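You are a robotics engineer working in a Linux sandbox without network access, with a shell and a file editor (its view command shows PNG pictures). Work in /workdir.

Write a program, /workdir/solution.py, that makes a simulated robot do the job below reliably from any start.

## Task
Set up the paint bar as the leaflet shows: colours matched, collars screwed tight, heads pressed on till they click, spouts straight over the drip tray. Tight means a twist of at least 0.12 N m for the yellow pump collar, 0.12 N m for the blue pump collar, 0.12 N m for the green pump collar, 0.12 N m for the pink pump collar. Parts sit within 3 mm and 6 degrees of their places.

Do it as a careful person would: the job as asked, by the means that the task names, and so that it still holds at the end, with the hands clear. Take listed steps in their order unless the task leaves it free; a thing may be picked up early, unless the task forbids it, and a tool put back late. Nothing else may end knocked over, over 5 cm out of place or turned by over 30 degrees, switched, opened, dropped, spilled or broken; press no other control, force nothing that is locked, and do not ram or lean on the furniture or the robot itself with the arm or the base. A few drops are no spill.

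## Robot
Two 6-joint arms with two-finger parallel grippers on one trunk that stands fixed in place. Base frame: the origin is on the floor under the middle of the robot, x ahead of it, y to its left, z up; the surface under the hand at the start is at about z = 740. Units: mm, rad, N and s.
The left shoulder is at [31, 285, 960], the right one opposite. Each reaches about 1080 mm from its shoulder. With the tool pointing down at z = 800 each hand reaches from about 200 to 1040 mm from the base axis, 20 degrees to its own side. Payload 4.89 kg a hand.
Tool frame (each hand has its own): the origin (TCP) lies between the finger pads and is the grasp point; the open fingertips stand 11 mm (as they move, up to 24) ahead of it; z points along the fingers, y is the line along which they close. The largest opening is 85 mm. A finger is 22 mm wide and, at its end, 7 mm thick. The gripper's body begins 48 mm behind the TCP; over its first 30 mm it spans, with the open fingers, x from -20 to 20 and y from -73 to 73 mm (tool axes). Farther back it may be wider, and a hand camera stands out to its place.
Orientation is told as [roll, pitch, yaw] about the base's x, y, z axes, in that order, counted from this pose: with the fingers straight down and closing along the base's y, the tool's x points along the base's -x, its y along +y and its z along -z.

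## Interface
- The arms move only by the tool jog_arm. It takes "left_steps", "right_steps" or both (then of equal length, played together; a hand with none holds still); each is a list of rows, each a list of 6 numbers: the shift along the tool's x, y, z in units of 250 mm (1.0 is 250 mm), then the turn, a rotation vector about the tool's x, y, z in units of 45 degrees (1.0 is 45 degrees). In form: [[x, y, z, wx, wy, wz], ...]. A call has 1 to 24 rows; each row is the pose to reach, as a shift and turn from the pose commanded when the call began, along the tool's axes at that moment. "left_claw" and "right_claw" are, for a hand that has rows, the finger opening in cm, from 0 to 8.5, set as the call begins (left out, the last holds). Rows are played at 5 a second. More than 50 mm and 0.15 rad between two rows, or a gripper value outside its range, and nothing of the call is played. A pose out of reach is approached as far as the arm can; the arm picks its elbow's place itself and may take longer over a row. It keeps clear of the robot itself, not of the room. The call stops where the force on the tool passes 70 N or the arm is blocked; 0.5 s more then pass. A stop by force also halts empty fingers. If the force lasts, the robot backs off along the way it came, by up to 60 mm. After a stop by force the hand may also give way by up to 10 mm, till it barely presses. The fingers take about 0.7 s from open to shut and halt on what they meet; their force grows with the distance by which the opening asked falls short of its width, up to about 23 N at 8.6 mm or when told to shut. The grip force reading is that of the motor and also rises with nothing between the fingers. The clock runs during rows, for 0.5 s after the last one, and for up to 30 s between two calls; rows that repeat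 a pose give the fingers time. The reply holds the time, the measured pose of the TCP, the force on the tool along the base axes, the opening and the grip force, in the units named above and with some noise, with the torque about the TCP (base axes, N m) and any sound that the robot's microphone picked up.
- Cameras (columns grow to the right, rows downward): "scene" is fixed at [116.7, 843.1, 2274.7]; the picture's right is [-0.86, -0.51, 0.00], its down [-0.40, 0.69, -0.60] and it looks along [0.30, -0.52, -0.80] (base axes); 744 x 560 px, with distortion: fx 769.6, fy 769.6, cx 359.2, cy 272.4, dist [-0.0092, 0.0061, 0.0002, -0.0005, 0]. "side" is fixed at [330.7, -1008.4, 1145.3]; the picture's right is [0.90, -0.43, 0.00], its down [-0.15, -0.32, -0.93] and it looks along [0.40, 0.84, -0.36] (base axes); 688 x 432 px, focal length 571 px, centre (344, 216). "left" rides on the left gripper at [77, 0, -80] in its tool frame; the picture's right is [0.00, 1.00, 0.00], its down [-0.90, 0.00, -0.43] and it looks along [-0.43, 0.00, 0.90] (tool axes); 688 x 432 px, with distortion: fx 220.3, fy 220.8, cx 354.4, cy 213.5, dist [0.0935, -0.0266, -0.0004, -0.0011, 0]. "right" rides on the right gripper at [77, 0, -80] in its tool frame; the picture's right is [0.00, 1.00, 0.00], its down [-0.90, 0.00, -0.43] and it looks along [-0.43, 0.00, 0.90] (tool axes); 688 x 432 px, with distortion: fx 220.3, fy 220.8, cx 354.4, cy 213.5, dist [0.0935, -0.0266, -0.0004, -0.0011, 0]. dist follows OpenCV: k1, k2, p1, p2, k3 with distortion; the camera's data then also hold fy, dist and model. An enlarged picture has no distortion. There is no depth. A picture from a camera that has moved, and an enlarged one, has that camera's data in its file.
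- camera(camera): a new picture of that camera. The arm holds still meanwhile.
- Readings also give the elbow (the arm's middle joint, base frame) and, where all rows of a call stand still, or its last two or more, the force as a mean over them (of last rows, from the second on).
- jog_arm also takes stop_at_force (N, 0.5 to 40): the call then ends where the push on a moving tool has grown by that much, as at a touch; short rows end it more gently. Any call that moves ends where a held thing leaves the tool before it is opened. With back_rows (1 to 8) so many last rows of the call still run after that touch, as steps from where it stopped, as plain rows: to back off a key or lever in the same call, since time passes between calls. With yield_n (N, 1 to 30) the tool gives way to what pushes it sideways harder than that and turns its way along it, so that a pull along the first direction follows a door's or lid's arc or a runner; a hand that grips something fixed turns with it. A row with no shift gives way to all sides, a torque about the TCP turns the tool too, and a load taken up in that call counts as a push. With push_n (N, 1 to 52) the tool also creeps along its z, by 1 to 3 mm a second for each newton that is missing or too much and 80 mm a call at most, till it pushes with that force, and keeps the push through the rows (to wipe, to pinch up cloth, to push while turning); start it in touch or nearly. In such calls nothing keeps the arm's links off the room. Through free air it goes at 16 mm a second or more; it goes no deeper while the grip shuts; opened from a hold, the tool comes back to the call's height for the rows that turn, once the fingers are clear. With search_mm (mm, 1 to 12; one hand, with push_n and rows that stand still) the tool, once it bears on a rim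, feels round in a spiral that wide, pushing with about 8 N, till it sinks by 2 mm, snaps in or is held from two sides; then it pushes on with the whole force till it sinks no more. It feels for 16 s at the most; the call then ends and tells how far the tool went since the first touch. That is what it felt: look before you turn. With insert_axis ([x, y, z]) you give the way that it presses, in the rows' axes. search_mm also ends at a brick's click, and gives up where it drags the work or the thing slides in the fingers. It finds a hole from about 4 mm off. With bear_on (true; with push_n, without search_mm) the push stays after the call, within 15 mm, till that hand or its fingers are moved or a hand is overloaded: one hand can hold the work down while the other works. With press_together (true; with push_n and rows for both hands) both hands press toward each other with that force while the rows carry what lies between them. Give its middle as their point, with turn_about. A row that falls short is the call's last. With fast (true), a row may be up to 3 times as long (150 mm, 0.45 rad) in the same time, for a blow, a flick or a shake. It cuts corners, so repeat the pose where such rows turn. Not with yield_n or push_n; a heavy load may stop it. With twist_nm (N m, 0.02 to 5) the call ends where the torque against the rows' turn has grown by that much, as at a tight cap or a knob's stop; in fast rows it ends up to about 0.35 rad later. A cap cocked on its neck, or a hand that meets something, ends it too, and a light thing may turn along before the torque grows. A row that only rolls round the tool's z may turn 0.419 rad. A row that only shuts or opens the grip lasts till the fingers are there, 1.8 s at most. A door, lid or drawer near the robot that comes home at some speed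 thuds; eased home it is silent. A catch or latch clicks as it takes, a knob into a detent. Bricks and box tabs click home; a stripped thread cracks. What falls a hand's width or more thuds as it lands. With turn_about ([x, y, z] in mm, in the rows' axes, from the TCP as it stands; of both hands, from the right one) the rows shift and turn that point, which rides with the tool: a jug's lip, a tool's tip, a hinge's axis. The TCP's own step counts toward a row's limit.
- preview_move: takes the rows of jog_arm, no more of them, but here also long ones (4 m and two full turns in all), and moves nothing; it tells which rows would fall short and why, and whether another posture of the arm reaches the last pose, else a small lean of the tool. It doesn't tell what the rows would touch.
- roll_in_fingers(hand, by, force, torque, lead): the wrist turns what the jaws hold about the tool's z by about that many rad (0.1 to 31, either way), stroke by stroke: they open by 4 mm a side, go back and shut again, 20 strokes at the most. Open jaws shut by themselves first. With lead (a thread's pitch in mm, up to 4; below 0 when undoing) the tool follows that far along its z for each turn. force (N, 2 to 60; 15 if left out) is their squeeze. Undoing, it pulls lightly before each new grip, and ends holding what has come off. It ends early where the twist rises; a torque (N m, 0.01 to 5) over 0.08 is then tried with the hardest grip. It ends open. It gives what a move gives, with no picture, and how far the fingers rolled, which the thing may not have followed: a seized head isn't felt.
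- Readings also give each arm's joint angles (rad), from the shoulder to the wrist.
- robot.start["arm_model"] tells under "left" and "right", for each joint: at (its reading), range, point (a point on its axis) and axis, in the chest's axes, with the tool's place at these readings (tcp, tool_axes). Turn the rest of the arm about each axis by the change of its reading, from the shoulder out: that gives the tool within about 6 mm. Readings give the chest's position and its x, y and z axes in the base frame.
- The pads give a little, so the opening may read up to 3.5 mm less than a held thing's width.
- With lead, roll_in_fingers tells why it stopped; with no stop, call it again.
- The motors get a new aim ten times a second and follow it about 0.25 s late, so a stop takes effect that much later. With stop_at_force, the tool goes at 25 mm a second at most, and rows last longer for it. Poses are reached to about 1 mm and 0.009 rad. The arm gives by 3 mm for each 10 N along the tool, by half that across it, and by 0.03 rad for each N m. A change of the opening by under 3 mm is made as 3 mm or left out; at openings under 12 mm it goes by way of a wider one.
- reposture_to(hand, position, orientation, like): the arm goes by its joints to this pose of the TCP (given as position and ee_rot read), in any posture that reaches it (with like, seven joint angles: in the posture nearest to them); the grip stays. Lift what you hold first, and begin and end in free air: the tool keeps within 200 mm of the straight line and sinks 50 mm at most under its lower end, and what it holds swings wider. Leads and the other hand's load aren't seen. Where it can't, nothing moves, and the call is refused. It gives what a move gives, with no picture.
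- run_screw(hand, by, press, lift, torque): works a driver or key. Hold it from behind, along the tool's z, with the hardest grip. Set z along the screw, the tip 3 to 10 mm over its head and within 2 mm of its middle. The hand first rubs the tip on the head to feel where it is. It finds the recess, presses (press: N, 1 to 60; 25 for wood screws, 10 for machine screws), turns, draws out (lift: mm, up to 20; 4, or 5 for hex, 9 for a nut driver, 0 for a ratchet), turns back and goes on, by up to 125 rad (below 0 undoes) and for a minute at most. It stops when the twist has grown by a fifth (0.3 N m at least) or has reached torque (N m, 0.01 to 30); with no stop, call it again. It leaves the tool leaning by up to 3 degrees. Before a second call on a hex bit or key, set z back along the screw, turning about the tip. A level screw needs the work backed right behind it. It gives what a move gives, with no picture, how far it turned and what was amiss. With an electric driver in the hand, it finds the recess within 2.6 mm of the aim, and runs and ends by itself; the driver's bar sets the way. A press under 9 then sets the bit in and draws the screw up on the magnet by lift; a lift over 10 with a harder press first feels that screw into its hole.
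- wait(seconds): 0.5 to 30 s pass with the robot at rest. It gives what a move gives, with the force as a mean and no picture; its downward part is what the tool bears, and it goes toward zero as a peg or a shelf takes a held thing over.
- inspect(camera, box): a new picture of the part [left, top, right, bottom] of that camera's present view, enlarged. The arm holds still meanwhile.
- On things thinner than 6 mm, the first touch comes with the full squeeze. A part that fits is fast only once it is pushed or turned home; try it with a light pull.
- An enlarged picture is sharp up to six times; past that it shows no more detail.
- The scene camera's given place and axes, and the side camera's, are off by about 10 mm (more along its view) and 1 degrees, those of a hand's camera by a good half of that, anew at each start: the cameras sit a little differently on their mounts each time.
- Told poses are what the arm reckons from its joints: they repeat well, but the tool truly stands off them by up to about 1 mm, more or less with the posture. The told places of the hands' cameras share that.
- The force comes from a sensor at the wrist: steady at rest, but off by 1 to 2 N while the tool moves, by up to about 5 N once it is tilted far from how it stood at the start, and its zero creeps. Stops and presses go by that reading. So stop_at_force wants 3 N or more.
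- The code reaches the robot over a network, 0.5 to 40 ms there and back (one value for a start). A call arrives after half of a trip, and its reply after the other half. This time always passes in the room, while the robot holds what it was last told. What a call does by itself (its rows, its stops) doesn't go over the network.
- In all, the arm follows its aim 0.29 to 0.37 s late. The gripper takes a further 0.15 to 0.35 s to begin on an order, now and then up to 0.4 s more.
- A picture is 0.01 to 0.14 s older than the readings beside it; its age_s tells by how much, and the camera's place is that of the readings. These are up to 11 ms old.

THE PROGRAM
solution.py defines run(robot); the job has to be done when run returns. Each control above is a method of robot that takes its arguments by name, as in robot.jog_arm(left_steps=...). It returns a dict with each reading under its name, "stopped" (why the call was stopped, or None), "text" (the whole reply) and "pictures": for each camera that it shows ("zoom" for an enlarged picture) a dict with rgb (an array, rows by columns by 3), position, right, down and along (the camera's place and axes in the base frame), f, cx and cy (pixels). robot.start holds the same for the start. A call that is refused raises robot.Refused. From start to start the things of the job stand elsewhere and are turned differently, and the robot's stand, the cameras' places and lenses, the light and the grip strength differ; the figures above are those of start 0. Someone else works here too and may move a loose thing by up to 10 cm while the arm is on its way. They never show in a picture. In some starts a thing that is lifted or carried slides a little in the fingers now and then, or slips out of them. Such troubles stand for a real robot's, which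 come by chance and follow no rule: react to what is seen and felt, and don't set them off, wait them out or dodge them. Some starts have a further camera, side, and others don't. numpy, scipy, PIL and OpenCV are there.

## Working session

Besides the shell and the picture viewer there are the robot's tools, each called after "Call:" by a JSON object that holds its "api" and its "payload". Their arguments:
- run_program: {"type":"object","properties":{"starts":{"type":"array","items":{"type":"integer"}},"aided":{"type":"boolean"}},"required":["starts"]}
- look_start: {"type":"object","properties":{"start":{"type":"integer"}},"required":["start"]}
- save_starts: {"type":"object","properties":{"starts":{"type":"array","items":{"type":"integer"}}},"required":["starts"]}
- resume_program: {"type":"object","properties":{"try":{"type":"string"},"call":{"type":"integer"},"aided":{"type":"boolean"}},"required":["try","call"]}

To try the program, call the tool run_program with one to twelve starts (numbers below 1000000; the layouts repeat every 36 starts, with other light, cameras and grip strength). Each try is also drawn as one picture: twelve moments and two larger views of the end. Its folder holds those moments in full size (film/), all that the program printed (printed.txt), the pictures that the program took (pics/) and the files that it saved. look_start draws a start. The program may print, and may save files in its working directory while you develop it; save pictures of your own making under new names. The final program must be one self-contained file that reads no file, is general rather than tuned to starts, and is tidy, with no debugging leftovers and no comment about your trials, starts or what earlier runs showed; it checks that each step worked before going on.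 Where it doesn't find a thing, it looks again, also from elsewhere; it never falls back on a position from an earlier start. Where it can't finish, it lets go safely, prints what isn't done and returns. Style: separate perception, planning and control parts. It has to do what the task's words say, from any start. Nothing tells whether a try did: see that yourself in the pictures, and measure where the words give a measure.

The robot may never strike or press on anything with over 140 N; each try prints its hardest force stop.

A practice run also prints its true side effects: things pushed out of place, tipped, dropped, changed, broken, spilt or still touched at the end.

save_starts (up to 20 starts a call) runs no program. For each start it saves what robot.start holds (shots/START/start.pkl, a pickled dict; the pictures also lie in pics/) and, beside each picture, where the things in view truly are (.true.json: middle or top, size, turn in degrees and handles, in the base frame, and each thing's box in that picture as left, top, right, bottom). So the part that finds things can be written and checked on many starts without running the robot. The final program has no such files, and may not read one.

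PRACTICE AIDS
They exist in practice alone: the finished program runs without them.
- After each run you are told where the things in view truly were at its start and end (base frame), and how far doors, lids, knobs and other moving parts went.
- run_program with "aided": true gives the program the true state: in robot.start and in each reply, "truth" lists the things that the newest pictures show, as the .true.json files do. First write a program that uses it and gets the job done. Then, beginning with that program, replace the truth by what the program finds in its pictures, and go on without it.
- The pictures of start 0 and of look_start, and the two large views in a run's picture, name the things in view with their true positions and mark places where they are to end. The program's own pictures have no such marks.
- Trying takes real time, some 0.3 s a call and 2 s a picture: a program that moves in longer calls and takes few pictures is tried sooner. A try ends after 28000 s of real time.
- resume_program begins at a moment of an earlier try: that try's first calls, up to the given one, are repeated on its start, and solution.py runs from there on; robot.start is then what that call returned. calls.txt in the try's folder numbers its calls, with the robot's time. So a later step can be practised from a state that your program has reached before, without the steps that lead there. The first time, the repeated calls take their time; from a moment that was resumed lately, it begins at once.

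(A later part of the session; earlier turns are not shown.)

```bash
cd /workdir && cat src/30_planning.py
```

```text
# ======================================================================================
# Planning: reach, clearance, grasps and paths
# ======================================================================================

class Arm:
    """Kinematics of one arm in its elbow-up posture, with the sizes of the robot's own model."""

    ROLL_LIMIT = 2.9
    LINK_RADIUS = 58.0
    OVERLAP = 270.0

    def __init__(self, name, start):
        model = start["arm_model"][name]
        chest = np.array(start["chest position"], float)
        points, tcp = np.array(model["point"]) + chest, np.array(model["tcp"]) + chest
        across = np.array(model["axis"][1])
        in_plane = points - np.outer(points @ across, across)
        self.name, self.side, self.base = name, 1 if name == "left" else -1, points[0]
        self.upper, self.fore = norm(in_plane[3] - in_plane[1]), norm(in_plane[4] - in_plane[3])
        self.wrist = norm(np.cross(tcp - points[5], model["axis"][6]))
        self.length = abs((tcp - points[5]) @ model["axis"][6])
        self.offset = (points[5] - self.base) @ across

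    def axes(self, position, pointing):
        """Wrist centre, the normal of the arm's plane, and the tool's -x and y at zero roll."""
        centre = position - self.length * pointing
        out = centre[..., :2] - self.base[:2]
        azimuth = np.arctan2(out[..., 1], out[..., 0]) - np.arcsin(
            np.clip(self.offset / np.maximum(norm(out, axis=-1), 1), -1, 1))
        across = np.stack([-np.sin(azimuth), np.cos(azimuth), 0 * azimuth], -1)
        forward = unit(np.cross(pointing, across))
        return centre, across, forward, np.cross(forward, pointing)

    def roll(self, tools):
        _, _, forward, sideways = self.axes(tools[..., :3, 3], tools[..., :3, 2])
        x = -tools[..., :3, 0]
        return np.arctan2((x * sideways).sum(-1), (x * forward).sum(-1))

    def tool(self, position, pointing, roll):
        """The tool pose with this TCP, z axis and last joint angle."""
        _, _, forward, sideways = self.axes(position, pointing)
        x = -np.cos(roll)[..., None] * forward - np.sin(roll)[..., None] * sideways
        tools = frame(position)
        tools[..., :3, :3] = np.stack([x, np.cross(pointing, x), pointing], -1)
        return tools

    def spare(self, tools):
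        """Reach left over at these tool poses; below zero they cannot be reached."""
        pointing = tools[..., :3, 2]
        centre, across, forward, _ = self.axes(tools[..., :3, 3], pointing)
        span = centre - self.wrist * forward - self.offset * across - self.base
        spare = np.minimum(self.upper + self.fore - 6 - norm(span, axis=-1),
                           (span * np.cross(across, UP)).sum(-1) - 200)
        fits = (np.abs(self.roll(tools)) < self.ROLL_LIMIT) & (np.abs((pointing * across).sum(-1)) < 0.9)
        fits &= np.minimum(self.side * centre[..., 1], self.side * tools[..., 1, 3]) > -self.OVERLAP
        return np.where(fits, spare, -100.0)

    def links(self, tools):
        """Centres of balls that cover the wrist and the forearm."""
        pointing = tools[..., :3, 2]
        centre, across, forward, _ = self.axes(tools[..., :3, 3], pointing)
        first = centre - self.wrist * forward
        motor = first - self.offset * across
        span = motor - self.base
        distance = norm(span, axis=-1, keepdims=True)
        ahead = (self.upper ** 2 - self.fore ** 2 + distance ** 2) / (2 * distance)
        elbow = self.base + span / distance * ahead + unit(np.cross(span, across)) * np.sqrt(
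            np.maximum(self.upper ** 2 - ahead ** 2, 0))
        balls = [centre + 55 * pointing, centre, (centre + first) / 2, first, (first + motor) / 2]
        return np.stack(balls + [motor + (elbow - motor) * t for t in np.linspace(0, 0.8, 6)], -2)

    def between(self, first, last, step=45.0, turn_step=0.135):
        """Tool poses from first (left out) to last: a straight line, with an even wrist roll."""
        rolls = self.roll(np.array([first, last]))
        count = int(max(norm(last[:3, 3] - first[:3, 3]) / step, abs(rolls[1] - rolls[0]) / turn_step))
        while True:
            t = np.r_[0, np.arange(count + 1) + 0.5, count + 1][:, None] / (count + 1)
            tools = self.tool(first[:3, 3] * (1 - t) + last[:3, 3] * t,
                              unit(first[:3, 2] * (1 - t) + last[:3, 2] * t),
                              rolls[0] * (1 - t[:, 0]) + rolls[1] * t[:, 0])
            steps = Rotation.from_matrix((inv(tools[:-1]) @ tools[1:])[:, :3, :3]).magnitude()
            if steps.max() < turn_step or count > 200:
                return tools[1:]
            count += 1 + count // 8

    def within_reach(self, tool, spare=15.0):
        """This tool pose, drawn toward the shoulder as far as needed."""
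        inward = unit(np.r_[self.base[:2] - tool[:2, 3], 0])
        options = frame(np.arange(0, 400, 10)[:, None] * inward) @ tool
        return options[np.argmax(self.spare(options) > spare)]


def tool_at(position, yaw=0.0, tilt=0.0):
    """Tool pose with the fingers down, leaned forward by tilt and then turned by yaw (degrees)."""
    return frame(position) @ turn("z", yaw) @ turn("y", -tilt) @ DOWNWARD


def clearance(arm, tools, gap, bodies, load=None, cap=10.0):
    """At each tool pose, the room between arm and bodies, and between arm and table.

    A load is a set of points in the tool frame; it counts as part of the arm."""
    skin = gripper(round(gap)).skin
    points = carry(tools, skin if load is None else np.r_[skin, load])
    balls, radius = arm.links(tools), arm.LINK_RADIUS
    return (np.minimum(distances(points, bodies, cap), distances(balls, bodies, cap + radius) - radius),
            np.minimum(points[..., 2].min(-1), balls[..., 2].min(-1) - radius) - TABLE)


def crowding(arm, tools, gap, bodies):
    """Cost of taking the gripper through these poses; infinite where it would not get through."""
    if arm.spare(tools).min() < 0:
        return np.inf
    room, height = (values.min() for values in clearance(arm, tools, gap, bodies))
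    return np.inf if min(room, height) < 0.8 else max(8 - room, 0) ** 2 / 8 + max(2.5 - height, 0)


def plan_route(arm, start, goal, gap, bodies, load=None):
    """Rows of tool poses from start to goal that pass well over the things on the table."""
    ends = np.array([start, goal])
    rooms, heights = clearance(arm, ends, gap, bodies, load, 22)
    slack = min(arm.spare(ends).min() - 1, 0)

    def leeway(values):
        return np.minimum(values, 0.65 * np.minimum(values, 60)) - 1

    def passable(stops):
        legs = list(zip(stops[:-1], stops[1:]))
        tools = np.concatenate([arm.between(first, last, 22, 0.135) for first, last in legs])
        if arm.spare(tools).min() < slack:
            return False
        away = norm(tools[:, None, :3, 3] - ends[:, :3, 3], axis=-1)
        aside = norm(tools[:, None, :2, 3] - ends[:, :2, 3], axis=-1)
        room, height = clearance(arm, tools, gap, bodies, load, 22)
        return ((room >= np.minimum((leeway(rooms) + 0.12 * away).min(1), 20)).all()
                and (height >= np.minimum((leeway(heights) + 0.5 * aside).min(1), 110)).all())

    def options():
        yield []
        lowest = ends[:, 2, 3] - heights
        for height in (125, 165, 210, 280):
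            raised = [arm.within_reach(shift(z=max(low + height - end[2, 3], 0)) @ end, 3)
                      for end, low in zip(ends, lowest)]
            yield raised[1:]
            yield raised[:1]
            yield raised
        chance = np.random.default_rng(0)
        for _ in range(150):
            stops = []
            for end in ends:
                position = end[:3, 3] + chance.uniform((-200, -120, 20), (40, 120, 280))
                pointing = unit(end[:3, 2] - UP * chance.uniform(0, 2))
                stops.append(arm.within_reach(arm.tool(position, pointing, arm.roll(end)), 3))
            yield stops

    for stops in options():
        stops = [start] + [stop for stop in stops if norm(stop - ends, axis=(1, 2)).min() > 5] + [goal]
        if passable(stops):
            return np.concatenate([arm.between(first, last) for first, last in zip(stops[:-1], stops[1:])])
    raise Trouble(f"no free way for the {arm.name} hand")


# The tool's pose in the thing's frame, the width between the pads, the opening on the way in,
# how much worse than the best grasp it is, and whether the thing can be fitted with it.
Grasp = namedtuple("Grasp", "tool width opening cost fitting")


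def pinches(point, yaws, leans, back, width, cost=0.0, fitting=True, axes=EYE, margins=(20, 9)):
    """Grasps round a point, with the TCP this far short of it, from many directions."""
    return [Grasp(frame(point) @ turn("z", yaw) @ axes @ turn("y", -lean) @ DOWNWARD @ shift(z=-back),
                  width, width + margin, cost + 2.0 * rank, fitting)
            for yaw, lean, (rank, margin) in product(yaws, leans, enumerate(margins))]


def both_ways(*angles):
    return sorted({sign * angle for angle in angles for sign in (1, -1)})


def end_to_end(skews, rolls, height, depths, cost):
    """Grasps of a head between its back and its nozzle, which lies this deep between the pads."""
    return [Grasp(shift(55, 0, height) @ turn("z", skew) @ shift(-32) @ turn("x", roll) @ turn("z", yaw)
                  @ DOWNWARD @ shift(z=depth - tip_ahead(71)), 71, 82, cost + 2.0 * rank, False)
            for skew, roll, yaw, (rank, depth) in product(skews, rolls, (90, 270), enumerate(depths))]


@lru_cache(maxsize=None)
def grasps_of(kind):
    round_about, sideways = range(0, 360, 15), (turn("x", 90), turn("x", -90))
    if kind == "bottle":
        faces, leans = (0, 90, 180, 270), both_ways(0, 12, 24, 36, 48, 60)
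        return (pinches((0, 0, 66), faces, leans, 8, 46)
                + pinches((0, 0, 52), faces, both_ways(48, 60, 90, 120), 10, 46, 2)
                + pinches((0, 0, 68), faces, leans, 24, 46, 4, False)
                + pinches((0, 0, 97.5), round_about, both_ways(44, 52), 18, 24, 8, False, margins=(18,)))
    if kind == "pump":
        leans = both_ways(0, 15, 25, 35, 45, 55, 65, 75, 90, 105, 120, 135)
        return (pinches((0, 0, 0), round_about, leans, 14, 33, margins=(17, 8))
                + pinches((0, 0, 22), round_about, leans, 17, 9, 3, False, margins=(14,))
                + [grasp for z in (-36, -66) for grasp in
                   pinches((0, 0, z), round_about, leans[:7] + leans[-7:], 18, 5.6, 3 - z / 40, False, margins=(14,))]
                + [grasp for axes in sideways for grasp in
                   pinches((0, 0, 0), round_about, (0,), 32.5, 20, 4, False, axes, (12,))])
    if kind == "head":
        return ([grasp for lean, skew in product(both_ways(0, 15, 30, 45, 60), (0, -22, 22)) for grasp in
                 pinches((0, 0, 10 + abs(lean) / 7), (skew, 180 + skew), (lean,), 16.5, 24, abs(skew) / 15,
                         margins=(18, 9))]
                + [grasp for lean in both_ways(120, 135, 155, 180) for grasp in
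                   pinches((0, 0, abs(lean) / 7 - 15), (0, 180), (lean,), 16.5, 24, 1, False, margins=(18, 9))]
                + [grasp for roll, yaw in product(range(0, 360, 15), (0, 180)) for grasp in
                   pinches((36, 0, 14.4), (0,), both_ways(0, 30, 45), 18, 7, 6, False,
                           turn("x", roll) @ turn("z", yaw), (12,))]
                + [grasp for axes in sideways for grasp in
                   pinches((0, 0, 10.25), range(0, 360, 10), (0,), 17, 20.5, 3, False, axes, (14,))]
                + end_to_end((0,), both_ways(0, 12, 22, 32), 12, (5.5,), 5)
                + end_to_end((10, -10), both_ways(90), 10, (2.6, 2.0, 1.4, 0.8), 1))
    if kind == "holder":
        return [grasp for y, lean in product((0, -30, 30), both_ways(0, 15, 30)) for grasp in
                pinches((0, y, 76), (90, 270), (lean,), 6, 48, abs(y) / 20 + abs(lean) / 10)]
    return [grasp for x, y, lean in product((-22.5, 22.5), (0, -25, 25), both_ways(0, 15, 30)) for grasp in
            pinches((x, y, 20 + abs(lean) / 7), (90, 270), (lean,), 13, 2.5, abs(y) / 12, margins=(22, 13))]


STANDOFF, STEEPEST = 60.0, 62.0
CAMERA_CORNERS = np.c_[block((100,), (-16, 16), (-72,)), np.ones(2)]
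BACKING = shift(z=-np.array([0, 12, 25, 40, STANDOFF]))

# Who carries, with which grasp, along which shifts away from the pick-up, and to which pose.
Transfer = namedtuple("Transfer", "arm grasp exit goal cost")
# Poses that a thing may end at, the straight way down to them, and the bodies that it may touch.
Target = namedtuple("Target", "poses rise partners fitting")


def plan_pick(arm, body, grasp, others):
    """Cost of this grasp, and the shifts that take the thing out into the open."""
    tool = body.pose @ grasp.tool
    cost = crowding(arm, tool @ BACKING, grasp.opening, others)
    if cost < np.inf:
        cost = max(cost, crowding(arm, tool[None], grasp.width, others))
    if cost == np.inf or distances(carry(tool @ BACKING, gripper(round(grasp.opening)).skin), [body], 2).min() < 0.8:
        return np.inf, None
    skin = carry(body.pose, body.shape.skin)
    touch = min(distances(skin[None], others, 2)[0] - 1, 0)
    back, axis = -tool[:3, 2], body.pose[:3, 2]
    inward = unit(np.r_[arm.base[:2] - tool[:2, 3], 0])
    level = [way for way in (back * (1, 1, 0), axis * (1, 1, 0), -axis * (1, 1, 0)) if norm(way) > 0.3]
    ways = [UP * 45, UP * 100, unit(UP + inward) * 60, back * 70, unit(back + UP) * 70, axis * 100]
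    ways += [unit(way) * length + UP * 8 for length in (70, 130) for way in level]
    for rank, way in enumerate(ways):
        steps = UP * 4 + np.linspace(0, 1, 2 + int(norm(way) // 12))[:, None] * way
        above = steps[-1] + UP * np.arange(0, 100, 15)[:, None]
        if way[2] > 0 and distances(skin + steps[:, None], others, 2).min() > touch \
                and distances(skin + above[:, None], others, 6).min() > 5:
            crowded = crowding(arm, frame(steps) @ tool, grasp.width, others)
            if crowded < np.inf:
                return max(cost, crowded) + 0.3 * rank, frame(steps)
    return np.inf, None


def release_gap(grasp):
    return min(grasp.opening, grasp.width + 12)


def plan_transfer(body, target, arms, scenery, active=None):
    """The best way to carry body to the target with one grasp, or None."""
    others = [other for other in scenery if other.name != body.name]
    grasps = [grasp for grasp in grasps_of(body.kind) if (grasp.fitting or not target.fitting)
              and body.pose[2, :3] @ grasp.tool[:3, 2] < -0.45]
    if not grasps or not len(target.poses):
        return None
    holds = np.array([grasp.tool for grasp in grasps])
    picks, places = body.pose @ holds, target.poses[None] @ holds[:, None]
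    leans = [angle_between(tools[..., :3, 2], -UP) for tools in (picks, places)]
    base = (np.array([grasp.cost for grasp in grasps]) + (leans[0] / 40) ** 2)[:, None]
    if target.fitting:
        base = base + np.where(leans[1] > STEEPEST, np.inf, leans[1] / 12) + 0.7 * (1 + places[..., 0, 0])
    else:
        tilts = angle_between(target.poses[:, :3, 2], UP)
        lowest = places[..., 2, :] @ CAMERA_CORNERS.T
        base = base + (leans[1] / 40) ** 2 + (tilts - tilts.min()) / 10
        base[(leans[1] > 80) | (lowest.min(-1) < TABLE + 1)] = np.inf
    for tried in body.tried_grasps:
        base = base + 5 * (norm((picks - tried) * (40, 40, 40, 1), axis=(1, 2)) < 25)[:, None]
    queue = []
    for arm in arms:
        spare = np.minimum(np.minimum(arm.spare(picks), arm.spare(picks @ BACKING[-1]))[:, None],
                           np.minimum(arm.spare(places), arm.spare(shift(z=target.rise) @ places)))
        rolls = arm.roll(picks)[:, None], arm.roll(places)
        costs = base + np.where(spare < (5 if target.fitting else 0), np.inf, np.maximum(25 - spare, 0) / 6)
        costs += 0.15 * np.abs(rolls[0] - rolls[1]) + 3 * np.maximum(np.maximum(*map(np.abs, rolls)) - 2.6, 0)
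        costs += 1.5 * (arm is not active)
        queue += [(row.min(), i, arm, row) for i, row in enumerate(costs) if row.min() < np.inf]
    best = Transfer(None, None, None, None, np.inf)
    for least, i, arm, row in sorted(queue, key=lambda entry: entry[0]):
        if least >= best.cost:
            break
        pick_cost, way_out = plan_pick(arm, body, grasps[i], others)
        for k in np.argsort(row)[:12]:
            if pick_cost + row[k] >= best.cost:
                break
            lowering = shift(z=np.linspace(0, target.rise, 4)) @ places[i, k]
            leaving = np.r_[lowering, places[i, k] @ BACKING[1:]]
            cost = pick_cost + row[k] + 0.5 * crowding(arm, leaving, release_gap(grasps[i]), others)
            if cost < best.cost:
                best = Transfer(arm, grasps[i], way_out, target.poses[k], cost)
    return best if best.arm else None


def in_the_way(body, target, scenery):
    """The bodies that lie where this one has to go."""
    skin = carry(shift(z=np.linspace(0, target.rise, 4)) @ target.poses[0], body.shape.skin)
    return [other for other in scenery if other.name != body.name and other not in target.partners
            and distances(skin, [other], 2).min() < 1]


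def grounded(kind, poses, hover=0.0):
    """These poses, raised or lowered till the thing's lowest point is this high."""
    return shift(z=hover - carry(poses, SHAPES[kind].skin)[..., 2].min(-1)) @ poses


# How a thing is laid down: first as it should lie; a head also so that it drops back onto its base.
RESTS = {"bottle": EYE[None], "tray": EYE[None], "pump": grounded("pump", turn("y", 90) @ SYMMETRIES["pump"]),
         "head": np.concatenate([grounded("head", np.r_[turn("x", [0, 30, -30]), turn("y", [45, 55, 62])], hover)
                                 for hover in (0, 4)])}


def free_spots(body, scenery):
    """Places on the table in front of the stand with room for body and hand, best first."""
    others = [other for other in scenery if other.name != body.name]
    stand = next(other for other in scenery if other.kind == "stand")
    spots = block(stand.pose[0, 3] - np.arange(130, 300, 20), np.arange(-460, 461, 20), (TABLE + 10,))
    spots = spots[spots[:, 0] > 380]
    room = distances(spots[:, None], others, 200) - (150 if body.kind == "tray" else 60)
    worth = np.minimum(room, 50) - 0.12 * np.abs(spots[:, 1] - stand.pose[1, 3]) - 0.05 * np.abs(spots[:, 0] - 620)
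    chosen = []
    for spot in spots[np.argsort(-worth)][room[np.argsort(-worth)] > 0] - UP * 10:
        if all(norm(spot - other) > 110 for other in chosen):
            chosen.append(spot)
    return chosen[:4]


def rests_at(body, spot, rests):
    """For each of twelve headings, the poses in which body is laid with its middle on the spot."""
    middle = frame(-carry(rests[0], body.shape.box).mean(0) * (1, 1, 0))
    return frame(spot) @ turn("z", np.arange(0, 360, 30))[:, None] @ middle @ rests


def plan_laying(arm, body, grasp, held, scenery):
    """A pose on the table at which the hand can put down what it holds, or None."""
    others = [other for other in scenery if other.name != body.name]
    for spot in free_spots(body, scenery):
        poses = rests_at(body, spot, RESTS[body.kind]).reshape(-1, 4, 4)
        tools = poses @ inv(held)
        leans = angle_between(tools[:, :3, 2], -UP)
        for k in np.argsort(leans + 2 * angle_between(poses[:, :3, 2], UP) + 3 * np.abs(arm.roll(tools)))[:60]:
            way = np.r_[shift(z=[3, 40]) @ tools[k], shift(z=3) @ tools[k] @ BACKING]
            if crowding(arm, way, release_gap(grasp), others) < 3:
                return poses[k]
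    return None


def plan_via(body, stops, target, arms, scenery, active):
    """A transfer to one of these rests, from which body can go on to the target if one is given."""
    others = [other for other in scenery if other.name != body.name]
    rated = []
    for rests in stops:
        if distances(carry(rests[:1], body.shape.skin), others, 30)[0] > 20:
            onward = target and plan_transfer(body.at(rests[0]), target, arms, scenery)
            rated += [(onward.cost if onward else 0.0, rests)] * bool(onward or not target)
    for margin in (4, np.inf) if rated else ():
        poses = np.concatenate([rests for cost, rests in rated if cost < min(entry[0] for entry in rated) + margin])
        if plan := plan_transfer(body, Target(poses, 40, (), False), arms, scenery, active):
            return plan
    return None


def plan_relay(body, target, arms, scenery, active=None):
    """A transfer to a free spot from which body can go on to the target, if one is given.

    A fallen body that cannot be righted where it lies is brought to where it can be."""
    spots = free_spots(body, scenery)
    for spot in spots:
        if plan := plan_via(body, rests_at(body, spot, RESTS[body.kind]), target, arms, scenery, active):
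            return plan
    fallen = grounded(body.kind, (frame(-body.pose[:3, 3]) @ body.pose)[None], 1)
    for spot in spots[:2] if body.kind != "pump" and body.pose[2, 2] < 0.9 else ():
        righted = Target(rests_at(body, spot, RESTS[body.kind]).reshape(-1, 4, 4), 40, (), False)
        if plan := plan_via(body, rests_at(body, spot, fallen), righted, arms, scenery, active):
            return plan
    return None


def plan_slide(holder, goal, arms, scenery):
    """A transfer that slides the holder over the table to the goal, or None."""
    others = [other for other in scenery if other.name != holder.name]
    way = twist_of(inv(holder.pose) @ goal)
    shares = np.linspace(0, 1, 3 + int(max(norm(way[:3]) / 10, norm(way[3:]) / 0.08)))[:, None]
    poses = holder.pose @ frame(way[:3] * shares, way[3:] * shares)
    room = distances(carry(poses, holder.shape.skin), others, 8)
    if room.min() < min(room[0], room[-1] + 20) - 1:
        return None
    best = Transfer(None, None, None, None, np.inf)
    for arm, grasp in product(arms, grasps_of(holder.kind)):
        tools = np.r_[poses[0] @ grasp.tool @ BACKING[::-1], poses @ grasp.tool, goal @ grasp.tool @ BACKING]
        if grasp.cost < best.cost and np.abs(np.diff(arm.roll(tools))).max() < 1:
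            cost = grasp.cost + crowding(arm, tools, grasp.opening, others)
            if cost < best.cost:
                best = Transfer(arm, grasp, shift(z=3) @ poses @ inv(holder.pose), goal, cost)
    return best if best.arm else None


def plan_freeing(part, holder, arms, scenery):
    """A slide of the holder after which a part that lies on it or by it can be taken, or None."""
    others = [other for other in scenery if other.name not in (part.name, holder.name)]
    gap = distances(carry(part.pose, part.shape.skin)[None], [holder], 150)[0]
    riding = gap < 3 and distances(part.pose[None, :3, 3] * (1, 1, 0) + UP * (TABLE + 4), [holder], 1)[0] < 0
    moves = product((0, -70, -140), both_ways(0, 70), both_ways(0, 45, 90)) if gap < 150 else ()
    for x, y, angle in sorted(moves, key=lambda move: norm(move * np.array([1, 1, 1.3])))[1:]:
        goal = shift(x, y) @ holder.pose @ turn("z", angle)
        after = part.at(goal @ inv(holder.pose) @ part.pose) if riding else part
        slide = plan_slide(holder, goal, arms, others + [part] * (not riding))
        relay = slide and plan_relay(after, None, arms, others + [holder.at(goal)])
        if relay and relay.cost < 12:
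            return slide
    return None


# Tool poses for one clockwise stroke round an upright axis, and how far apart they are.
Stroke = namedtuple("Stroke", "arm grip start span")


def plan_stroke(pump, arms, scenery, active=None):
    """The hand, grip and wrist sweep with which to turn an upright pump's collar."""
    others = [other for other in scenery if other.name != pump.name]
    angles, best = np.arange(0, 720, 5), (np.inf, None)
    for arm, lean in product(arms, both_ways(0, 10, 20, 30)):
        grip = turn("y", -lean) @ DOWNWARD @ shift(z=-16 - abs(lean) / 6)
        tools = frame(pump.pose[:3, 3]) @ turn("z", angles) @ grip
        spare = np.min([arm.spare(shift(z=z) @ tools) for z in (-8, 10)], 0)
        fine = (spare > 6) & (arm.spare(shift(z=25) @ tools @ shift(z=-20)) > -5 * abs(lean))
        if fine.any():
            fine[fine] = clearance(arm, shift(z=-7) @ tools[fine], 44, [o for o in others if o.colour != pump.colour])[0] > 3
        edges = np.flatnonzero(np.diff(np.r_[0, fine, 0])).reshape(-1, 2)
        for first, last in edges:
            span = min(angles[last - 1] - angles[first], 190 if lean else 340)
            cost = abs(lean) / 5 + 900 / max(span, 1) + 1.5 * (arm is not active) + max(20 - spare[first:last].min(), 0) / 10
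            if span >= 40 and cost < best[0]:
                best = (cost, Stroke(arm, grip, angles[last - 1], span))
    return best[1]


def plan_press(head, arms, scenery, active=None):
    """An arm, and a tool pose at which its shut fingertips touch the middle of the head's top."""
    others = [other for other in scenery if other.colour != head.colour]
    options = []
    for arm, yaw, lean in product(arms, range(0, 360, 30), (0, 15, 30, 45)):
        tip = shift(-11 * np.sign(lean), 0, -tip_ahead(0))
        tool = tool_at(carry(head.pose, UP * HEAD_HEIGHT)[0], yaw, lean) @ tip
        cost = crowding(arm, shift(z=np.array([-10, 0, 25])) @ tool, 0, others)
        options.append((cost + lean / 10 + abs(arm.roll(tool)) / 3 + 1.5 * (arm is not active), arm, tool))
    cost, arm, tool = min(options, key=lambda entry: entry[0])
    if cost == np.inf:
        raise Trouble(f"no hand can press on the {head.name}")
    return arm, tool


def overhead(arm, body):
    """Tool poses from which the hand's camera sees both ends of a long body alike, best first."""
    yaw = np.degrees(np.arctan2(body.pose[1, 0], body.pose[0, 0]))
    tools = [arm.within_reach(tool_at((*body.pose[:2, 3], TABLE + 200), yaw + half) @ shift(-25))
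             for half in (0, 180)]
    return sorted(tools, key=lambda tool: abs(arm.roll(tool)))


def parking(arm):
    """Where a hand waits while the other works; it sees its half of the table from there."""
    return tool_at((470, arm.side * 490, TABLE + 350), 0, 10)


def survey_poses(arm, stand):
    """Tool poses that show the stand from several sides, and this arm's half of the table."""
    x, y, s = stand.pose[0, 3], stand.pose[1, 3], arm.side
    return [arm.within_reach(tool_at((ahead, aside, TABLE + height), yaw, tilt))
            for ahead, aside, height, yaw, tilt in (
                (x - 60, s * 430, 250, 0, 16), (x + 130, s * 470, 260, -s * 120, -8),
                (x + 10, y + s * 60, 280, -s * 90, 0), (x - 110, y + s * 40, 300, 0, 0),
                (x + 70, y + s * 230, 270, s * 70, 0))]


def poses_round(arm, point):
    """Tool poses from which the hand's camera looks at a point from different sides."""
    return [arm.within_reach(tool_at(point, yaw, tilt) @ shift(-30, 0, -240))
            for yaw, tilt in ((0, 15), (-arm.side * 80, 15), (arm.side * 80, 15), (0, 40), (-arm.side * 140, 10))]
```

```bash
cd /workdir && cat src/40_control.py src/50_job.py | head -c 29000
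```

```text
# ======================================================================================
# Control: one hand's moves, grip, senses and camera
# ======================================================================================

ROW_UNITS = np.repeat([250.0, np.pi / 4], 3)
ROWS_PER_CALL = 20


class Hand:
    """Plays tool poses as rows, and keeps the pose last commanded and the last readings."""

    def __init__(self, robot, name):
        self.robot, self.name, self.reply = robot, name, robot.start
        self.arm = Arm(name, robot.start)
        self.camera = Camera(robot.start["pictures"][name])
        self.aim = self.tool
        self.clicked = False

    def reading(self, key):
        return np.array(self.reply[f"{self.name}_{key}"], float)

    @property
    def tool(self):
        turned = Rotation.from_euler("xyz", self.reading("ee_rot"))
        return frame(self.reading("position"), turned.as_rotvec()) @ DOWNWARD

    @property
    def gap(self):
        return float(np.clip(self.reading("finger_gap"), 0, 85))

    def send(self, rows, gap=None, **guards):
        """One call of rows in mm and rad; tells whether it ran to its end.

        Rows count from the commanded pose, which is never told: it is tracked here, and drawn
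        toward the measured pose, which scatters round it."""
        if gap is not None:
            guards[f"{self.name}_claw"] = float(np.clip(gap, 0, 85)) / 10
        try:
            self.reply = self.robot.jog_arm(**{f"{self.name}_steps": (rows / ROW_UNITS).tolist()}, **guards)
        except self.robot.Refused as refusal:
            raise Trouble(f"a move was refused: {refusal}") from refusal
        self.clicked |= any(line.startswith("heard") and ("snap" in line or "click" in line)
                            for line in self.reply["text"].splitlines())
        self.aim = self.aim @ frame(rows[-1, :3], rows[-1, 3:])
        astray = twist_of(inv(self.aim) @ self.tool)
        lost = self.reply["stopped"] or "push_n" in guards or norm(astray[:3]) > 3 or norm(astray[3:]) > 0.03
        self.aim = self.tool if lost else self.aim @ frame(astray[:3] / 2, astray[3:] / 3)
        return not self.reply["stopped"]

    def play(self, tools, gap=None, **guards):
        """Goes through the tool poses; tells whether nothing stopped the hand."""
        for first in range(0, len(tools), ROWS_PER_CALL):
            batch = tools[first:first + ROWS_PER_CALL]
            if not self.send(np.array([twist_of(inv(self.aim) @ tool) for tool in batch]), gap, **guards):
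                return False
            if not guards and norm(self.tool[:3, 3] - batch[-1][:3, 3]) > 12:
                raise Trouble(f"the {self.name} hand fell short")
        return True

    def go(self, tool, step=25.0, **guards):
        """A short straight move."""
        way = twist_of(inv(self.aim) @ tool)
        count = int(max(norm(way[:3]) / step, norm(way[3:]) / 0.1)) + 1
        shares = np.arange(1, count + 1)[:, None] / count
        return self.play(self.aim @ frame(way[:3] * shares, way[3:] * shares), **guards)

    def lower(self, distance, force, step=4.0):
        """Goes straight down; tells whether something stopped the hand with this force."""
        return not self.go(shift(z=-distance) @ self.aim, step, stop_at_force=force)

    def feel_in(self, force, radius):
        """Feels round for the way down while bearing on a rim."""
        self.send(np.zeros((3, 6)), push_n=force, search_mm=radius, insert_axis=(-self.aim[2, :3]).tolist())

    def sweep(self, centre, degrees, step, lead=0.0, **guards):
        """Turns about the vertical through centre, rising by lead for each anticlockwise turn."""
        angles = np.linspace(0, degrees, min(int(abs(degrees) / step) + 2, 25))[1:]
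        tools = frame(centre) @ shift(z=lead * angles / 360) @ turn("z", angles) @ frame(-centre) @ self.aim
        return self.send(np.c_[(inv(self.aim) @ tools)[:, :3, 3], np.outer(np.radians(angles), self.aim[2, :3])],
                         **guards)

    def twist_about(self, centre):
        """The torque on the tool about the vertical through centre, in N m."""
        lever = (self.tool[:3, 3] - centre) / 1000
        return self.reading("ft_torque")[2] + np.cross(lever, self.reading("ft_force"))[2]

    def grip(self, gap):
        self.send(np.zeros((1, 6)), gap)
        for _ in range(2):
            if gap > 0 and abs(self.gap - gap) > 3.5:
                self.send(np.zeros((2, 6)))

    def holds(self, grasp):
        return max(grasp.width - 4.5, 1.5) < self.gap < grasp.width + 3

    def look(self, points=None):
        """A new view: the whole picture, or the part with these points enlarged."""
        if points is None:
            picture = self.robot.camera(camera=self.name)["pictures"][self.name]
        else:
            box = self.camera.box_round(self.tool, points)
            picture = self.robot.inspect(camera=self.name, box=box)["pictures"]["zoom"]
        return View(self.camera, picture, self.tool, self.gap)

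    def first_view(self):
        return View(self.camera, self.robot.start["pictures"][self.name], self.tool, self.gap)


# ======================================================================================
# The job
# ======================================================================================

# Heights above its place at which a part first meets what takes it, at which the hand may let it
# go, and at which the hand looks at both; and the force with which it is pushed home.
Fitting = namedtuple("Fitting", "meeting entered overview push")
FITTINGS = {"bottle": Fitting(36 - POCKET_FLOOR, 4.0, 70, 9),
            "pump": Fitting(179 - COLLAR_SEAT, 26.0, 104, 9),
            "tray": Fitting(16 - RECESS_FLOOR, 2.5, 38, 9),
            "head": Fitting(STEM_TOP - HEAD_SEAT, 6.5, 36, 13.5)}
TIGHT, TIGHTENING = 0.15, 0.2
PATIENCE = 7.0

# What the working hand holds: the body, the grasp, its pose in the tool frame and where it lay.
Load = namedtuple("Load", "body grasp held origin")


class Moved(Trouble):
    """Things are not where the plan had them; the hand is empty and clear."""


class Lost(Trouble):
    """A thing is nowhere to be seen."""


class Job:
    def __init__(self, robot):
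        self.hands = [Hand(robot, name) for name in ("left", "right")]
        self.arms = [hand.arm for hand in self.hands]
        self.scene = Scene()
        self.hand = None
        self.load = None
        self.missing = set()
        self.fastened = set()
        self.effort = dict.fromkeys(self.scene.parts + [self.scene.holder], 0.0)
        self.holder_home = None

    # ---- getting about -----------------------------------------------------------------

    @property
    def active(self):
        return self.hand and self.hand.arm

    def use(self, arm):
        """Makes this arm the working one, with the other parked."""
        if self.active not in (None, arm):
            self.park()
        self.hand = self.hands[self.arms.index(arm)]
        return self.hand

    def park(self):
        if self.hand:
            self.travel(parking(self.hand.arm), 85)
        self.hand = None

    def travel(self, tool, gap=None):
        """Takes the working hand, with what it holds, over the things to a tool pose."""
        hand, body = self.hand, self.load and self.load.body
        cargo = body and carry(self.load.held, body.shape.skin)
        if body and body.kind == "bottle":
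            cargo = np.r_[cargo, cargo - 25 * tool[2, :3]]
        route = plan_route(hand.arm, hand.aim, tool, max(gap or 0, hand.gap), self.scene.others(body), cargo)
        if not hand.play(route, gap):
            raise Trouble(f"the {hand.name} hand was stopped on its way: {hand.reply['stopped']}")
        if body:
            body.pose = hand.tool @ self.load.held

    def back_off(self, distance=STANDOFF):
        """Draws the open hand away from what it stands at."""
        hand, shares = self.hand, np.linspace(0.1, 1, 5)[:, None]
        back = -hand.aim[:3, 2]
        inward = unit(np.r_[hand.arm.base[:2] - hand.aim[:2, 3], 0])
        ways = [frame(shares * distance * way) @ hand.aim
                for way in (back, unit(back + UP), UP, unit(back + 0.3 * inward))]
        rooms = [clearance(hand.arm, way, hand.gap, self.scene.known, cap=4)[0].min()
                 + min(hand.arm.spare(way).min(), 0) for way in ways]
        hand.go(hand.arm.within_reach(ways[int(np.argmax(np.round(rooms)))][-1], -2))

    # ---- finding things ----------------------------------------------------------------

    def views_from(self, arm, tools, points=None):
        """Yields a view from each of these tool poses that the hand can get to."""
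        self.use(arm)
        for tool in tools:
            if arm.spare(tool) > 0 and np.min(clearance(arm, tool[None], 85, self.scene.known, cap=30)) > 20:
                self.travel(tool, 85)
                yield self.hand.look(points)

    def survey(self):
        """Finds the stand, learns both cameras' mountings on it, and finds everything else."""
        scene, views = self.scene, [hand.first_view() for hand in self.hands]
        for hand in self.hands:
            hand.play(hand.arm.between(hand.aim, parking(hand.arm)))
            views.append(hand.look())
        middle = [tool_at((x, 0, TABLE + 360), 0, 12) for x in (500, 620, 400)]
        more = self.views_from(self.arms[0], middle)
        while not (poses := search(scene.stand, views, [], shift(760, 0, TABLE), (320, 320), STANCES["stand"][0])):
            views.append(next(more, None))
            if views[-1] is None:
                raise Lost("the stand is not to be seen")
        scene.stand.pose = poses[0]
        scene.room.pose = frame(poses[0][:3, 3])
        for hand in reversed(self.hands):
            views += self.views_from(hand.arm, survey_poses(hand.arm, scene.stand))
            if calibrate(hand.camera, scene.stand, views) < SURE["stand"]:
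                raise Trouble(f"the {hand.name} camera's views of the stand do not agree")
        scene.read_labels(views)
        for body in [scene.leaflet, scene.holder] + scene.parts:
            if not scene.locate(body, views) and body in scene.parts:
                self.missing.add(body)

    def look_for(self, body):
        """Looks for a body: first round where it was, then all over the table."""
        scene, views = self.scene, []
        last = scene.holder.pose if body.pose is None else body.pose
        rounds = [(arm, survey_poses(arm, scene.stand) + [parking(arm)]) for arm in self.arms]
        if last is not None:
            arm = max(self.arms, key=lambda arm: arm.side * last[1, 3] + 150 * (arm is self.active))
            rounds = [(arm, poses_round(arm, last[:3, 3]))] + rounds[::arm.side]
        for arm, tools in rounds:
            for view in self.views_from(arm, tools):
                views.append(view)
                scene.follow_moves(view, body)
                if len(views) > 1 and scene.locate(body, views):
                    self.missing.discard(body)
                    if body in scene.parts:
                        scene.note_seating(body)
                    return
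        raise Lost(f"the {body.name} is not to be seen")

    def look_over(self, tray):
        """A view that shows the whole tray from above."""
        views = self.views_from(self.active, overhead(self.active, tray), carry(tray.pose, 1.25 * TRAY.box))
        return next(views, None) or self.hand.look()

    def find_again(self, body, view):
        """Checks in this view that things lie where the plan has them."""
        scene, planned = self.scene, body.pose
        if not scene.follow(body, view):
            self.missing.add(body)
            raise Moved(f"the {body.name} is gone")
        if scene.follow_moves(view, body) or mismatch(body, planned, body.pose) > 7:
            raise Moved(f"something has moved at the {body.name}")

    def check_stand(self, view):
        """Notes where the stand now is, with all that is seated in it."""
        if not (self.scene.confirm(self.scene.stand, view) or self.scene.follow(self.scene.stand, self.hand.look())):
            self.missing.add(self.scene.stand)
            raise Trouble("the stand is not where it was")

    # ---- picking up and putting down ---------------------------------------------------

    def approach(self, body, grasp):
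        """Brings the open hand before a body, and makes sure that it lies as planned."""
        if body.kind == "tray":
            self.find_again(body, self.look_over(body))
        overseen = body.pose
        self.travel(body.pose @ grasp.tool @ BACKING[-1], grasp.opening)
        self.find_again(body, self.hand.look())
        if body.kind == "tray":
            body.pose = overseen

    def take(self, body, plan):
        """Shuts the fingers on a body."""
        grasp, hand = plan.grasp, self.use(plan.arm)
        self.approach(body, grasp)
        tool = body.pose @ grasp.tool
        body.tried_grasps.append(tool)
        hand.go(tool @ shift(z=-40))
        if not hand.go(tool, 5, stop_at_force=6) and norm(hand.tool[:3, 3] - tool[:3, 3]) > 3:
            raise Trouble(f"the fingers met something at the {body.name}")
        hand.grip(0)
        hand.clicked = False
        if not hand.holds(grasp):
            raise Trouble(f"the fingers missed the {body.name}")
        along_pads = twist_of(inv(hand.tool) @ tool) * (1, 0, 1, 0, 1, 0)
        self.load = Load(body, grasp, frame(along_pads[:3], along_pads[3:]) @ inv(grasp.tool), body.pose)

    def pick(self, body, plan):
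        self.take(body, plan)
        self.fastened.discard(body)
        if not self.hand.play(plan.exit @ self.hand.aim):
            raise Trouble(f"the {body.name} did not come along")
        body.pose = self.hand.tool @ self.load.held
        self.check_grip()

    def let_go(self):
        (body, grasp, held, _), self.load = self.load, None
        self.scene.put(body, self.hand.tool @ held)
        self.hand.grip(release_gap(grasp))
        self.back_off()

    def check_grip(self):
        if not self.hand.holds(self.load.grasp):
            raise Trouble(f"the {self.load.body.name} has slipped out")

    def check_load(self, points):
        """Looks at the held body and these points, and notes how it sits in the fingers; gives the view.

        What is pinched at a thin part is mostly hidden by the fingers, and is taken to sit as it did."""
        body, grasp, held, _ = self.load
        self.check_grip()
        view = self.hand.look(np.r_[carry(self.hand.tool @ held, body.shape.box), points])
        if grasp.width > 15:
            self.load = self.load._replace(held=self.scene.in_hand(body, view, held))
        body.pose = view.tool @ self.load.held
        return view

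    def lay_down(self, pose):
        """Puts the held body down at this pose."""
        hand = self.hand
        self.travel(hand.arm.within_reach(shift(z=50) @ pose @ inv(self.load.held), 0))
        self.check_load(carry(pose, self.load.body.shape.box))
        tool = shift(z=20) @ pose @ inv(self.load.held)
        if crowding(hand.arm, tool[None], hand.gap, self.scene.others(self.load.body)) < np.inf:
            hand.go(tool)
        self.set_down()

    def relay(self, body, plan):
        """Carries a body to a spot where it is easier to take."""
        self.pick(body, plan)
        self.lay_down(plan.goal)
        if body.kind == "head":
            self.missing.add(body)

    def slide_holder(self, plan):
        self.pick(self.scene.holder, plan)
        self.set_down()
        self.scene.follow(self.scene.holder, self.hand.look())

    def free(self, part, plan):
        """Slides the holder aside for a part that cannot be taken as it lies."""
        if self.holder_home is None:
            self.holder_home = self.scene.holder.pose
        self.slide_holder(plan)
        self.missing.add(part)

    def return_holder(self):
        """Slides the holder back, if it was taken from its place."""
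        scene, holder = self.scene, self.scene.holder
        while self.holder_home is not None and self.effort[holder] < PATIENCE:
            if holder in self.missing:
                self.attempt(holder, partial(self.look_for, holder))
            elif mismatch(holder, holder.pose, self.holder_home) < 12:
                self.holder_home = None
            elif plan := plan_slide(holder, self.holder_home, self.arms, scene.known):
                self.attempt(holder, partial(self.slide_holder, plan))
            else:
                return

    # ---- clearing up after trouble -----------------------------------------------------

    def put_aside(self):
        """Lifts the held body clear and lays it on a free spot, or else where it came from."""
        hand, (body, grasp, held, origin) = self.hand, self.load
        rise = self.scene.nearest_place(body)[2, 3] + FITTINGS[body.kind].overview - (hand.tool @ held)[2, 3]
        if norm((hand.tool @ held - self.scene.nearest_place(body))[:2, 3]) < 30 and rise > 0:
            hand.go(hand.arm.within_reach(shift(z=rise) @ hand.aim, -2))
        pose = plan_laying(hand.arm, body, grasp, held, self.scene.known)
        self.lay_down(origin if pose is None else pose)

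    def set_down(self):
        """Lowers the held body onto whatever is under it, and lets go."""
        hand = self.hand
        drop = carry(hand.aim @ self.load.held, self.load.body.shape.skin)[:, 2].min() - TABLE
        hand.lower(max(min(drop + 12, clearance(hand.arm, hand.aim[None], hand.gap, [])[1][0]), 1), 3.5)
        self.let_go()

    def withdraw(self):
        """Opens the empty hand and draws it back; what has slipped out is taken to lie below."""
        if self.load:
            (body, _, held, _), self.load = self.load, None
            pose = self.hand.tool @ held
            body.pose = shift(z=TABLE - carry(pose, body.shape.box)[:, 2].min()) @ pose
        self.hand.grip(max(self.hand.gap + 12, 25))
        self.back_off()

    def recover(self, body):
        """After trouble: empties the hand safely and draws it back; the body has to be found anew."""
        self.missing.add(body)
        for step in (self.put_aside, self.set_down, self.withdraw) if self.hand else ():
            holding = self.load and self.hand.holds(self.load.grasp)
            try:
                if holding and (self.load.body is self.scene.holder or self.is_in(body)):
                    return self.let_go()
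                if holding or step == self.withdraw:
                    return step()
            except Trouble as trouble:
                print(trouble)

    # ---- putting parts in their places -------------------------------------------------

    def target(self, part):
        scene, height = self.scene, THREAD_START - COLLAR_SEAT if part.kind == "pump" else 0
        rise = FITTINGS[part.kind].overview - height
        return Target(shift(z=height) @ scene.places(part), rise, (scene.stand, scene.base_of(part)), True)

    def height_of(self, part):
        """How far the held part is above its place."""
        return (self.hand.tool @ self.load.held)[2, 3] - self.scene.nearest_place(part)[2, 3]

    def is_in(self, part):
        """Whether the held part has gone so far into what takes it that it is to stay."""
        offset = (self.hand.tool @ self.load.held - self.scene.nearest_place(part))[:3, 3]
        return norm(offset[:2]) < 10 and (offset[2] <= FITTINGS[part.kind].entered
                                          or part.kind == "head" and self.hand.clicked)

    def line_up(self, part):
        """Looks at the held part and its place, and brings it straight down till they nearly meet."""
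        scene, hand, (meeting, _, overview, _) = self.scene, self.hand, FITTINGS[part.kind]
        half_x, half_y = {"bottle": (62, 62), "tray": (50, 170)}.get(part.kind, (32, 32))
        surroundings = block((-half_x, half_x), (-half_y, half_y), (-12, 28))
        for _ in range(3):
            view = self.check_load(carry(scene.nearest_place(part), surroundings))
            self.check_stand(view)
            if part.kind == "head":
                scene.confirm(scene.base_of(part), view, UNMOVED)
            tool = scene.nearest_place(part) @ inv(self.load.held)
            if hand.arm.spare(shift(z=meeting) @ tool) < 0 or angle_between(tool[:3, 2], -UP) > STEEPEST + 6:
                raise Trouble(f"the {part.name} has turned too far in the fingers")
            level = shift(z=max(hand.aim[2, 3] - tool[2, 3], meeting + 8)) @ tool
            if mismatch(part, part.pose, level @ self.load.held) < 20:
                break
            self.travel(shift(z=overview) @ tool)
        hand.go(level)
        if not hand.go(shift(z=meeting + 3) @ tool, 5, stop_at_force=6) and self.height_of(part) > meeting + 6:
            raise Trouble(f"the {part.name} met something on its way down")

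    def insert(self, part):
        """Lowers the held part into what takes it."""
        hand, (meeting, _, overview, push) = self.hand, FITTINGS[part.kind]
        for attempt in range(3):
            self.line_up(part)
            hand.lower(meeting + 7, 4.5, 3)
            if self.height_of(part) > meeting - 2 and (attempt or part.kind != "pump"):
                hand.feel_in(9, 6 if part.kind == "pump" else 3)
            if self.height_of(part) <= meeting - 2 and (part.kind == "head" or not self.is_in(part)):
                hand.lower(self.height_of(part) + 0.7 * push, push, 27 / push)
            self.check_grip()
            if self.is_in(part):
                return
            hand.go(shift(z=overview - self.height_of(part)) @ hand.aim)
        raise Trouble(f"the {part.name} does not go in")

    def check_seat(self, part):
        """Looks whether a part that has been let go stands at its place."""
        scene, tray = self.scene, part.kind == "tray"
        view = self.look_over(part) if tray else self.hand.look()
        scene.confirm(scene.stand, view)
        if not (scene.confirm(part, view, PUT_LEVEL if tray else JUST_PUT) and scene.note_seating(part)):
            self.missing.add(part)
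            raise Moved(f"the {part.name} is not seen at its place")

    def seat(self, part, plan):
        """Carries a part to its place and leaves it there."""
        self.pick(part, plan)
        self.travel(shift(z=self.target(part).rise) @ plan.goal @ plan.grasp.tool)
        self.insert(part)
        if part.kind == "head" and self.hand.clicked:
            self.fastened.add(part)
        self.let_go()
        self.check_seat(part)

    # ---- screwing and pressing ---------------------------------------------------------

    def turn_collar(self, pump, gripping, degrees, torque, pushing):
        """One stroke: grips the collar, turns it and lets go; gives the highest torque that is certain."""
        hand, centre = self.hand, pump.pose[:3, 3]
        upright = gripping[2, 2] < -0.999
        if not hand.go(frame(centre) @ gripping, 5, stop_at_force=8):
            raise Trouble(f"the fingers met something at the {pump.name}")
        slack = hand.twist_about(centre)
        hand.grip(0)
        if not 28 < hand.gap < 37:
            raise Trouble(f"the fingers missed the {pump.name}")
        guards, step = {}, 2.5
        if pushing:
            guards, step = {"push_n": 4, "insert_axis": (-gripping[2, :3]).tolist()}, 15 if upright else 8
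            hand.send(np.zeros((3, 6)), **guards)
        axis = (hand.aim @ inv(gripping))[:3, 3]
        before = hand.twist_about(axis) - slack
        free = hand.sweep(axis, degrees, step, THREAD_LEAD, twist_nm=torque, **guards)
        if not free and "torque" not in hand.reply["stopped"]:
            raise Trouble(f"the hand was stopped at the {pump.name}: {hand.reply['stopped']}")
        twist = hand.twist_about(axis) - slack if free else before - np.sign(degrees) * torque
        moved = twist_of(hand.tool @ inv(gripping))
        pump.pose = frame(np.r_[centre[:2], max(moved[2], self.scene.nearest_place(pump)[2, 3])])
        hand.grip(43)
        back = np.sign(degrees) * np.degrees(moved[5])
        hand.sweep(axis, -np.sign(degrees) * ((back + 10) % 360 - 10), 23 if upright else 8)
        return abs(twist)

    def screw(self, pump):
        """Runs a pump's collar down its bottle's thread and tightens it."""
        scene = self.scene
        stroke = plan_stroke(pump, self.arms, scene.known, self.active)
        if stroke is None:
            raise Trouble(f"no hand can turn the {pump.name}")
        hand, gripping = self.use(stroke.arm), turn("z", stroke.start) @ stroke.grip
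        self.travel(hand.arm.within_reach(frame(pump.pose[:3, 3]) @ gripping @ shift(z=-45), 1), 48)
        self.check_stand(hand.look())
        pump.pose = frame(np.r_[scene.nearest_place(pump)[:2, 3], pump.pose[2, 3]])
        hand.go(hand.arm.within_reach(shift(z=22) @ pump.pose @ gripping, -2))
        for _ in range(int(1500 / stroke.span) + 3):
            if self.turn_collar(pump, gripping, 15 - stroke.span, 0.1, True) > 0.07 \
                    and self.turn_collar(pump, gripping, -30, TIGHTENING, False) > TIGHT:
                break
        else:
            raise Trouble(f"the {pump.name} does not get tight")
        self.back_off()
        self.check_seat(pump)
        if scene.misplacement(pump)[1] > 3:
            raise Moved(f"the {pump.name} is stuck above its seat")
        pump.pose = scene.nearest_place(pump)
        self.fastened.add(pump)

    def press(self, head):
        """Presses a head home with the shut fingertips."""
        arm, tool = plan_press(head, self.arms, self.scene.known, self.active)
        hand = self.use(arm)
        self.travel(shift(z=25) @ tool, 0)
        hand.go(shift(z=6) @ tool)
        if not hand.lower(22, 4, 2):
            raise Trouble(f"the fingertips missed the {head.name}")
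        hand.send(np.zeros((8, 6)), push_n=26, insert_axis=(-hand.aim[2, :3]).tolist())
        self.fastened.add(head)
        self.back_off(45)
        hand.grip(60)
        head.pose = shift(z=-self.scene.misplacement(head)[1] / 2) @ head.pose
        self.check_seat(head)

    def straighten(self, head):
        """Turns a head on its stem till the spout points straight over the tray."""
        place = self.scene.nearest_place(head)
        plan = plan_transfer(head, Target(place[None], 0, (), True), self.arms, self.scene.known, self.active)
        if plan is None:
            raise Trouble(f"no hand can turn the {head.name}")
        self.take(head, plan)
        self.hand.sweep(head.pose[:3, 3], np.degrees(twist_of(place @ inv(head.pose))[5]), 8)
        self.let_go()
        self.check_seat(head)

    # ---- the order of the work ---------------------------------------------------------

    def finishing(self, part):
        """What a seated part still needs: a method that does it, or None."""
        if part.kind == "pump" and part not in self.fastened:
            return self.screw
        if part.kind == "head":
            _, height, _, turned = self.scene.misplacement(part)
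            if part not in self.fastened or height > 3.5:
                return self.press
            if turned > 3:
                return self.straighten
        return None

    def done(self, part):
        return part in self.scene.seated and part not in self.missing and not self.finishing(part)

    def next_step(self, parts):
        """The part that is easiest to go on with, and a function that does its next step."""
        scene = self.scene
        if scene.stand in self.missing:
            return parts[0], partial(self.look_for, scene.stand)
        for part in parts:
            if part in self.missing:
                return part, partial(self.look_for, part)
        for part in parts:
            if part in scene.seated:
                return part, partial(self.finishing(part), part)
        blockers = {part: in_the_way(part, self.target(part), scene.known) for part in parts}
        for planner, action in ((plan_transfer, self.seat), (plan_relay, self.relay)):
            plans = [(planner(part, self.target(part), self.arms, scene.known, self.active), part)
                     for part in parts if not blockers[part]]
            plans = [entry for entry in plans if entry[0]]
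            if plans:
                plan, part = min(plans, key=lambda entry: entry[0].cost)
                return part, partial(action, part, plan)
        for blocker in sum(blockers.values(), []):
            if blocker in self.missing:
                return blocker, partial(self.look_for, blocker)
            plan = blocker in scene.parts and plan_relay(blocker, None, self.arms, scene.known, self.active)
            if plan:
                return blocker, partial(self.relay, blocker, plan)
        for part in parts if scene.holder.pose is not None else ():
            if plan := plan_freeing(part, scene.holder, self.arms, scene.known):
                
```

```bash
cd /workdir && cat src/40_control.py src/50_job.py | tail -c +29001
```

```text
return part, partial(self.free, part, plan)
        return None, None

    def attempt(self, part, step):
        """Does one step for a part, and clears up if it fails."""
        self.effort[part] += 0.3
        try:
            step()
        except Trouble as trouble:
            print(trouble)
            if isinstance(trouble, Lost):
                self.effort[part] += 3
            elif not isinstance(trouble, Moved):
                self.effort[part] += 0.7
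                self.recover(part)

    def do_all(self, parts):
        """Works at these parts till each is done or has failed too often."""
        scene = self.scene
        while True:
            left = [part for part in parts if not self.done(part) and self.effort[part] < PATIENCE
                    and (scene.base_of(part) is scene.stand or self.done(scene.base_of(part)))]
            part, step = self.next_step(left) if left else (None, None)
            if part is None or self.effort[part] >= PATIENCE:
                return
            self.attempt(part, step)

    def bring_forward(self):
        """Fetches small parts from behind the stand that would be out of reach once it is full."""
        scene, future = self.scene, self.scene.when_finished()
        for part in [*scene.pumps.values(), *scene.heads.values()]:
            if part in self.missing or part.pose[0, 3] < scene.stand.pose[0, 3]:
                continue
            later, now = (plan_relay(part, None, self.arms, bodies, self.active) for bodies in (future, scene.known))
            if now and (not later or later.cost > now.cost + 6):
                self.attempt(part, partial(self.relay, part, now))

    def inspect(self):
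        """Looks the whole bar over, and notes heads that are no longer as they were left."""
        scene, arm = self.scene, self.active or self.arms[0]
        tools = poses_round(arm, carry(scene.stand.pose, UP * 130)[0])
        for view in self.views_from(arm, tools, carry(scene.stand.pose, STAND.box * (1, 1, 4))):
            self.check_stand(view)
            for head in scene.heads.values():
                if head in scene.seated and not scene.confirm(head, view, SWIVELLED):
                    self.missing.add(head)
            return

    def run(self):
        scene = self.scene
        self.survey()
        self.bring_forward()
        for _ in range(3):
            for parts in (scene.bottles.values(), scene.pumps.values(), [scene.tray], scene.heads.values()):
                self.do_all(list(parts))
            self.inspect()
            if all(map(self.done, scene.parts)):
                break


def run(robot):
    job = Job(robot)
    for step in (job.run, job.return_holder, job.park):
        try:
            step()
        except Trouble as trouble:
            print(trouble)
    undone = [part.name for part in job.scene.parts if not job.done(part)]
    undone += ["putting the holder back"] * (job.holder_home is not None)
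    print("Not done: " + ", ".join(undone) if undone else "The paint bar is set up.")
```

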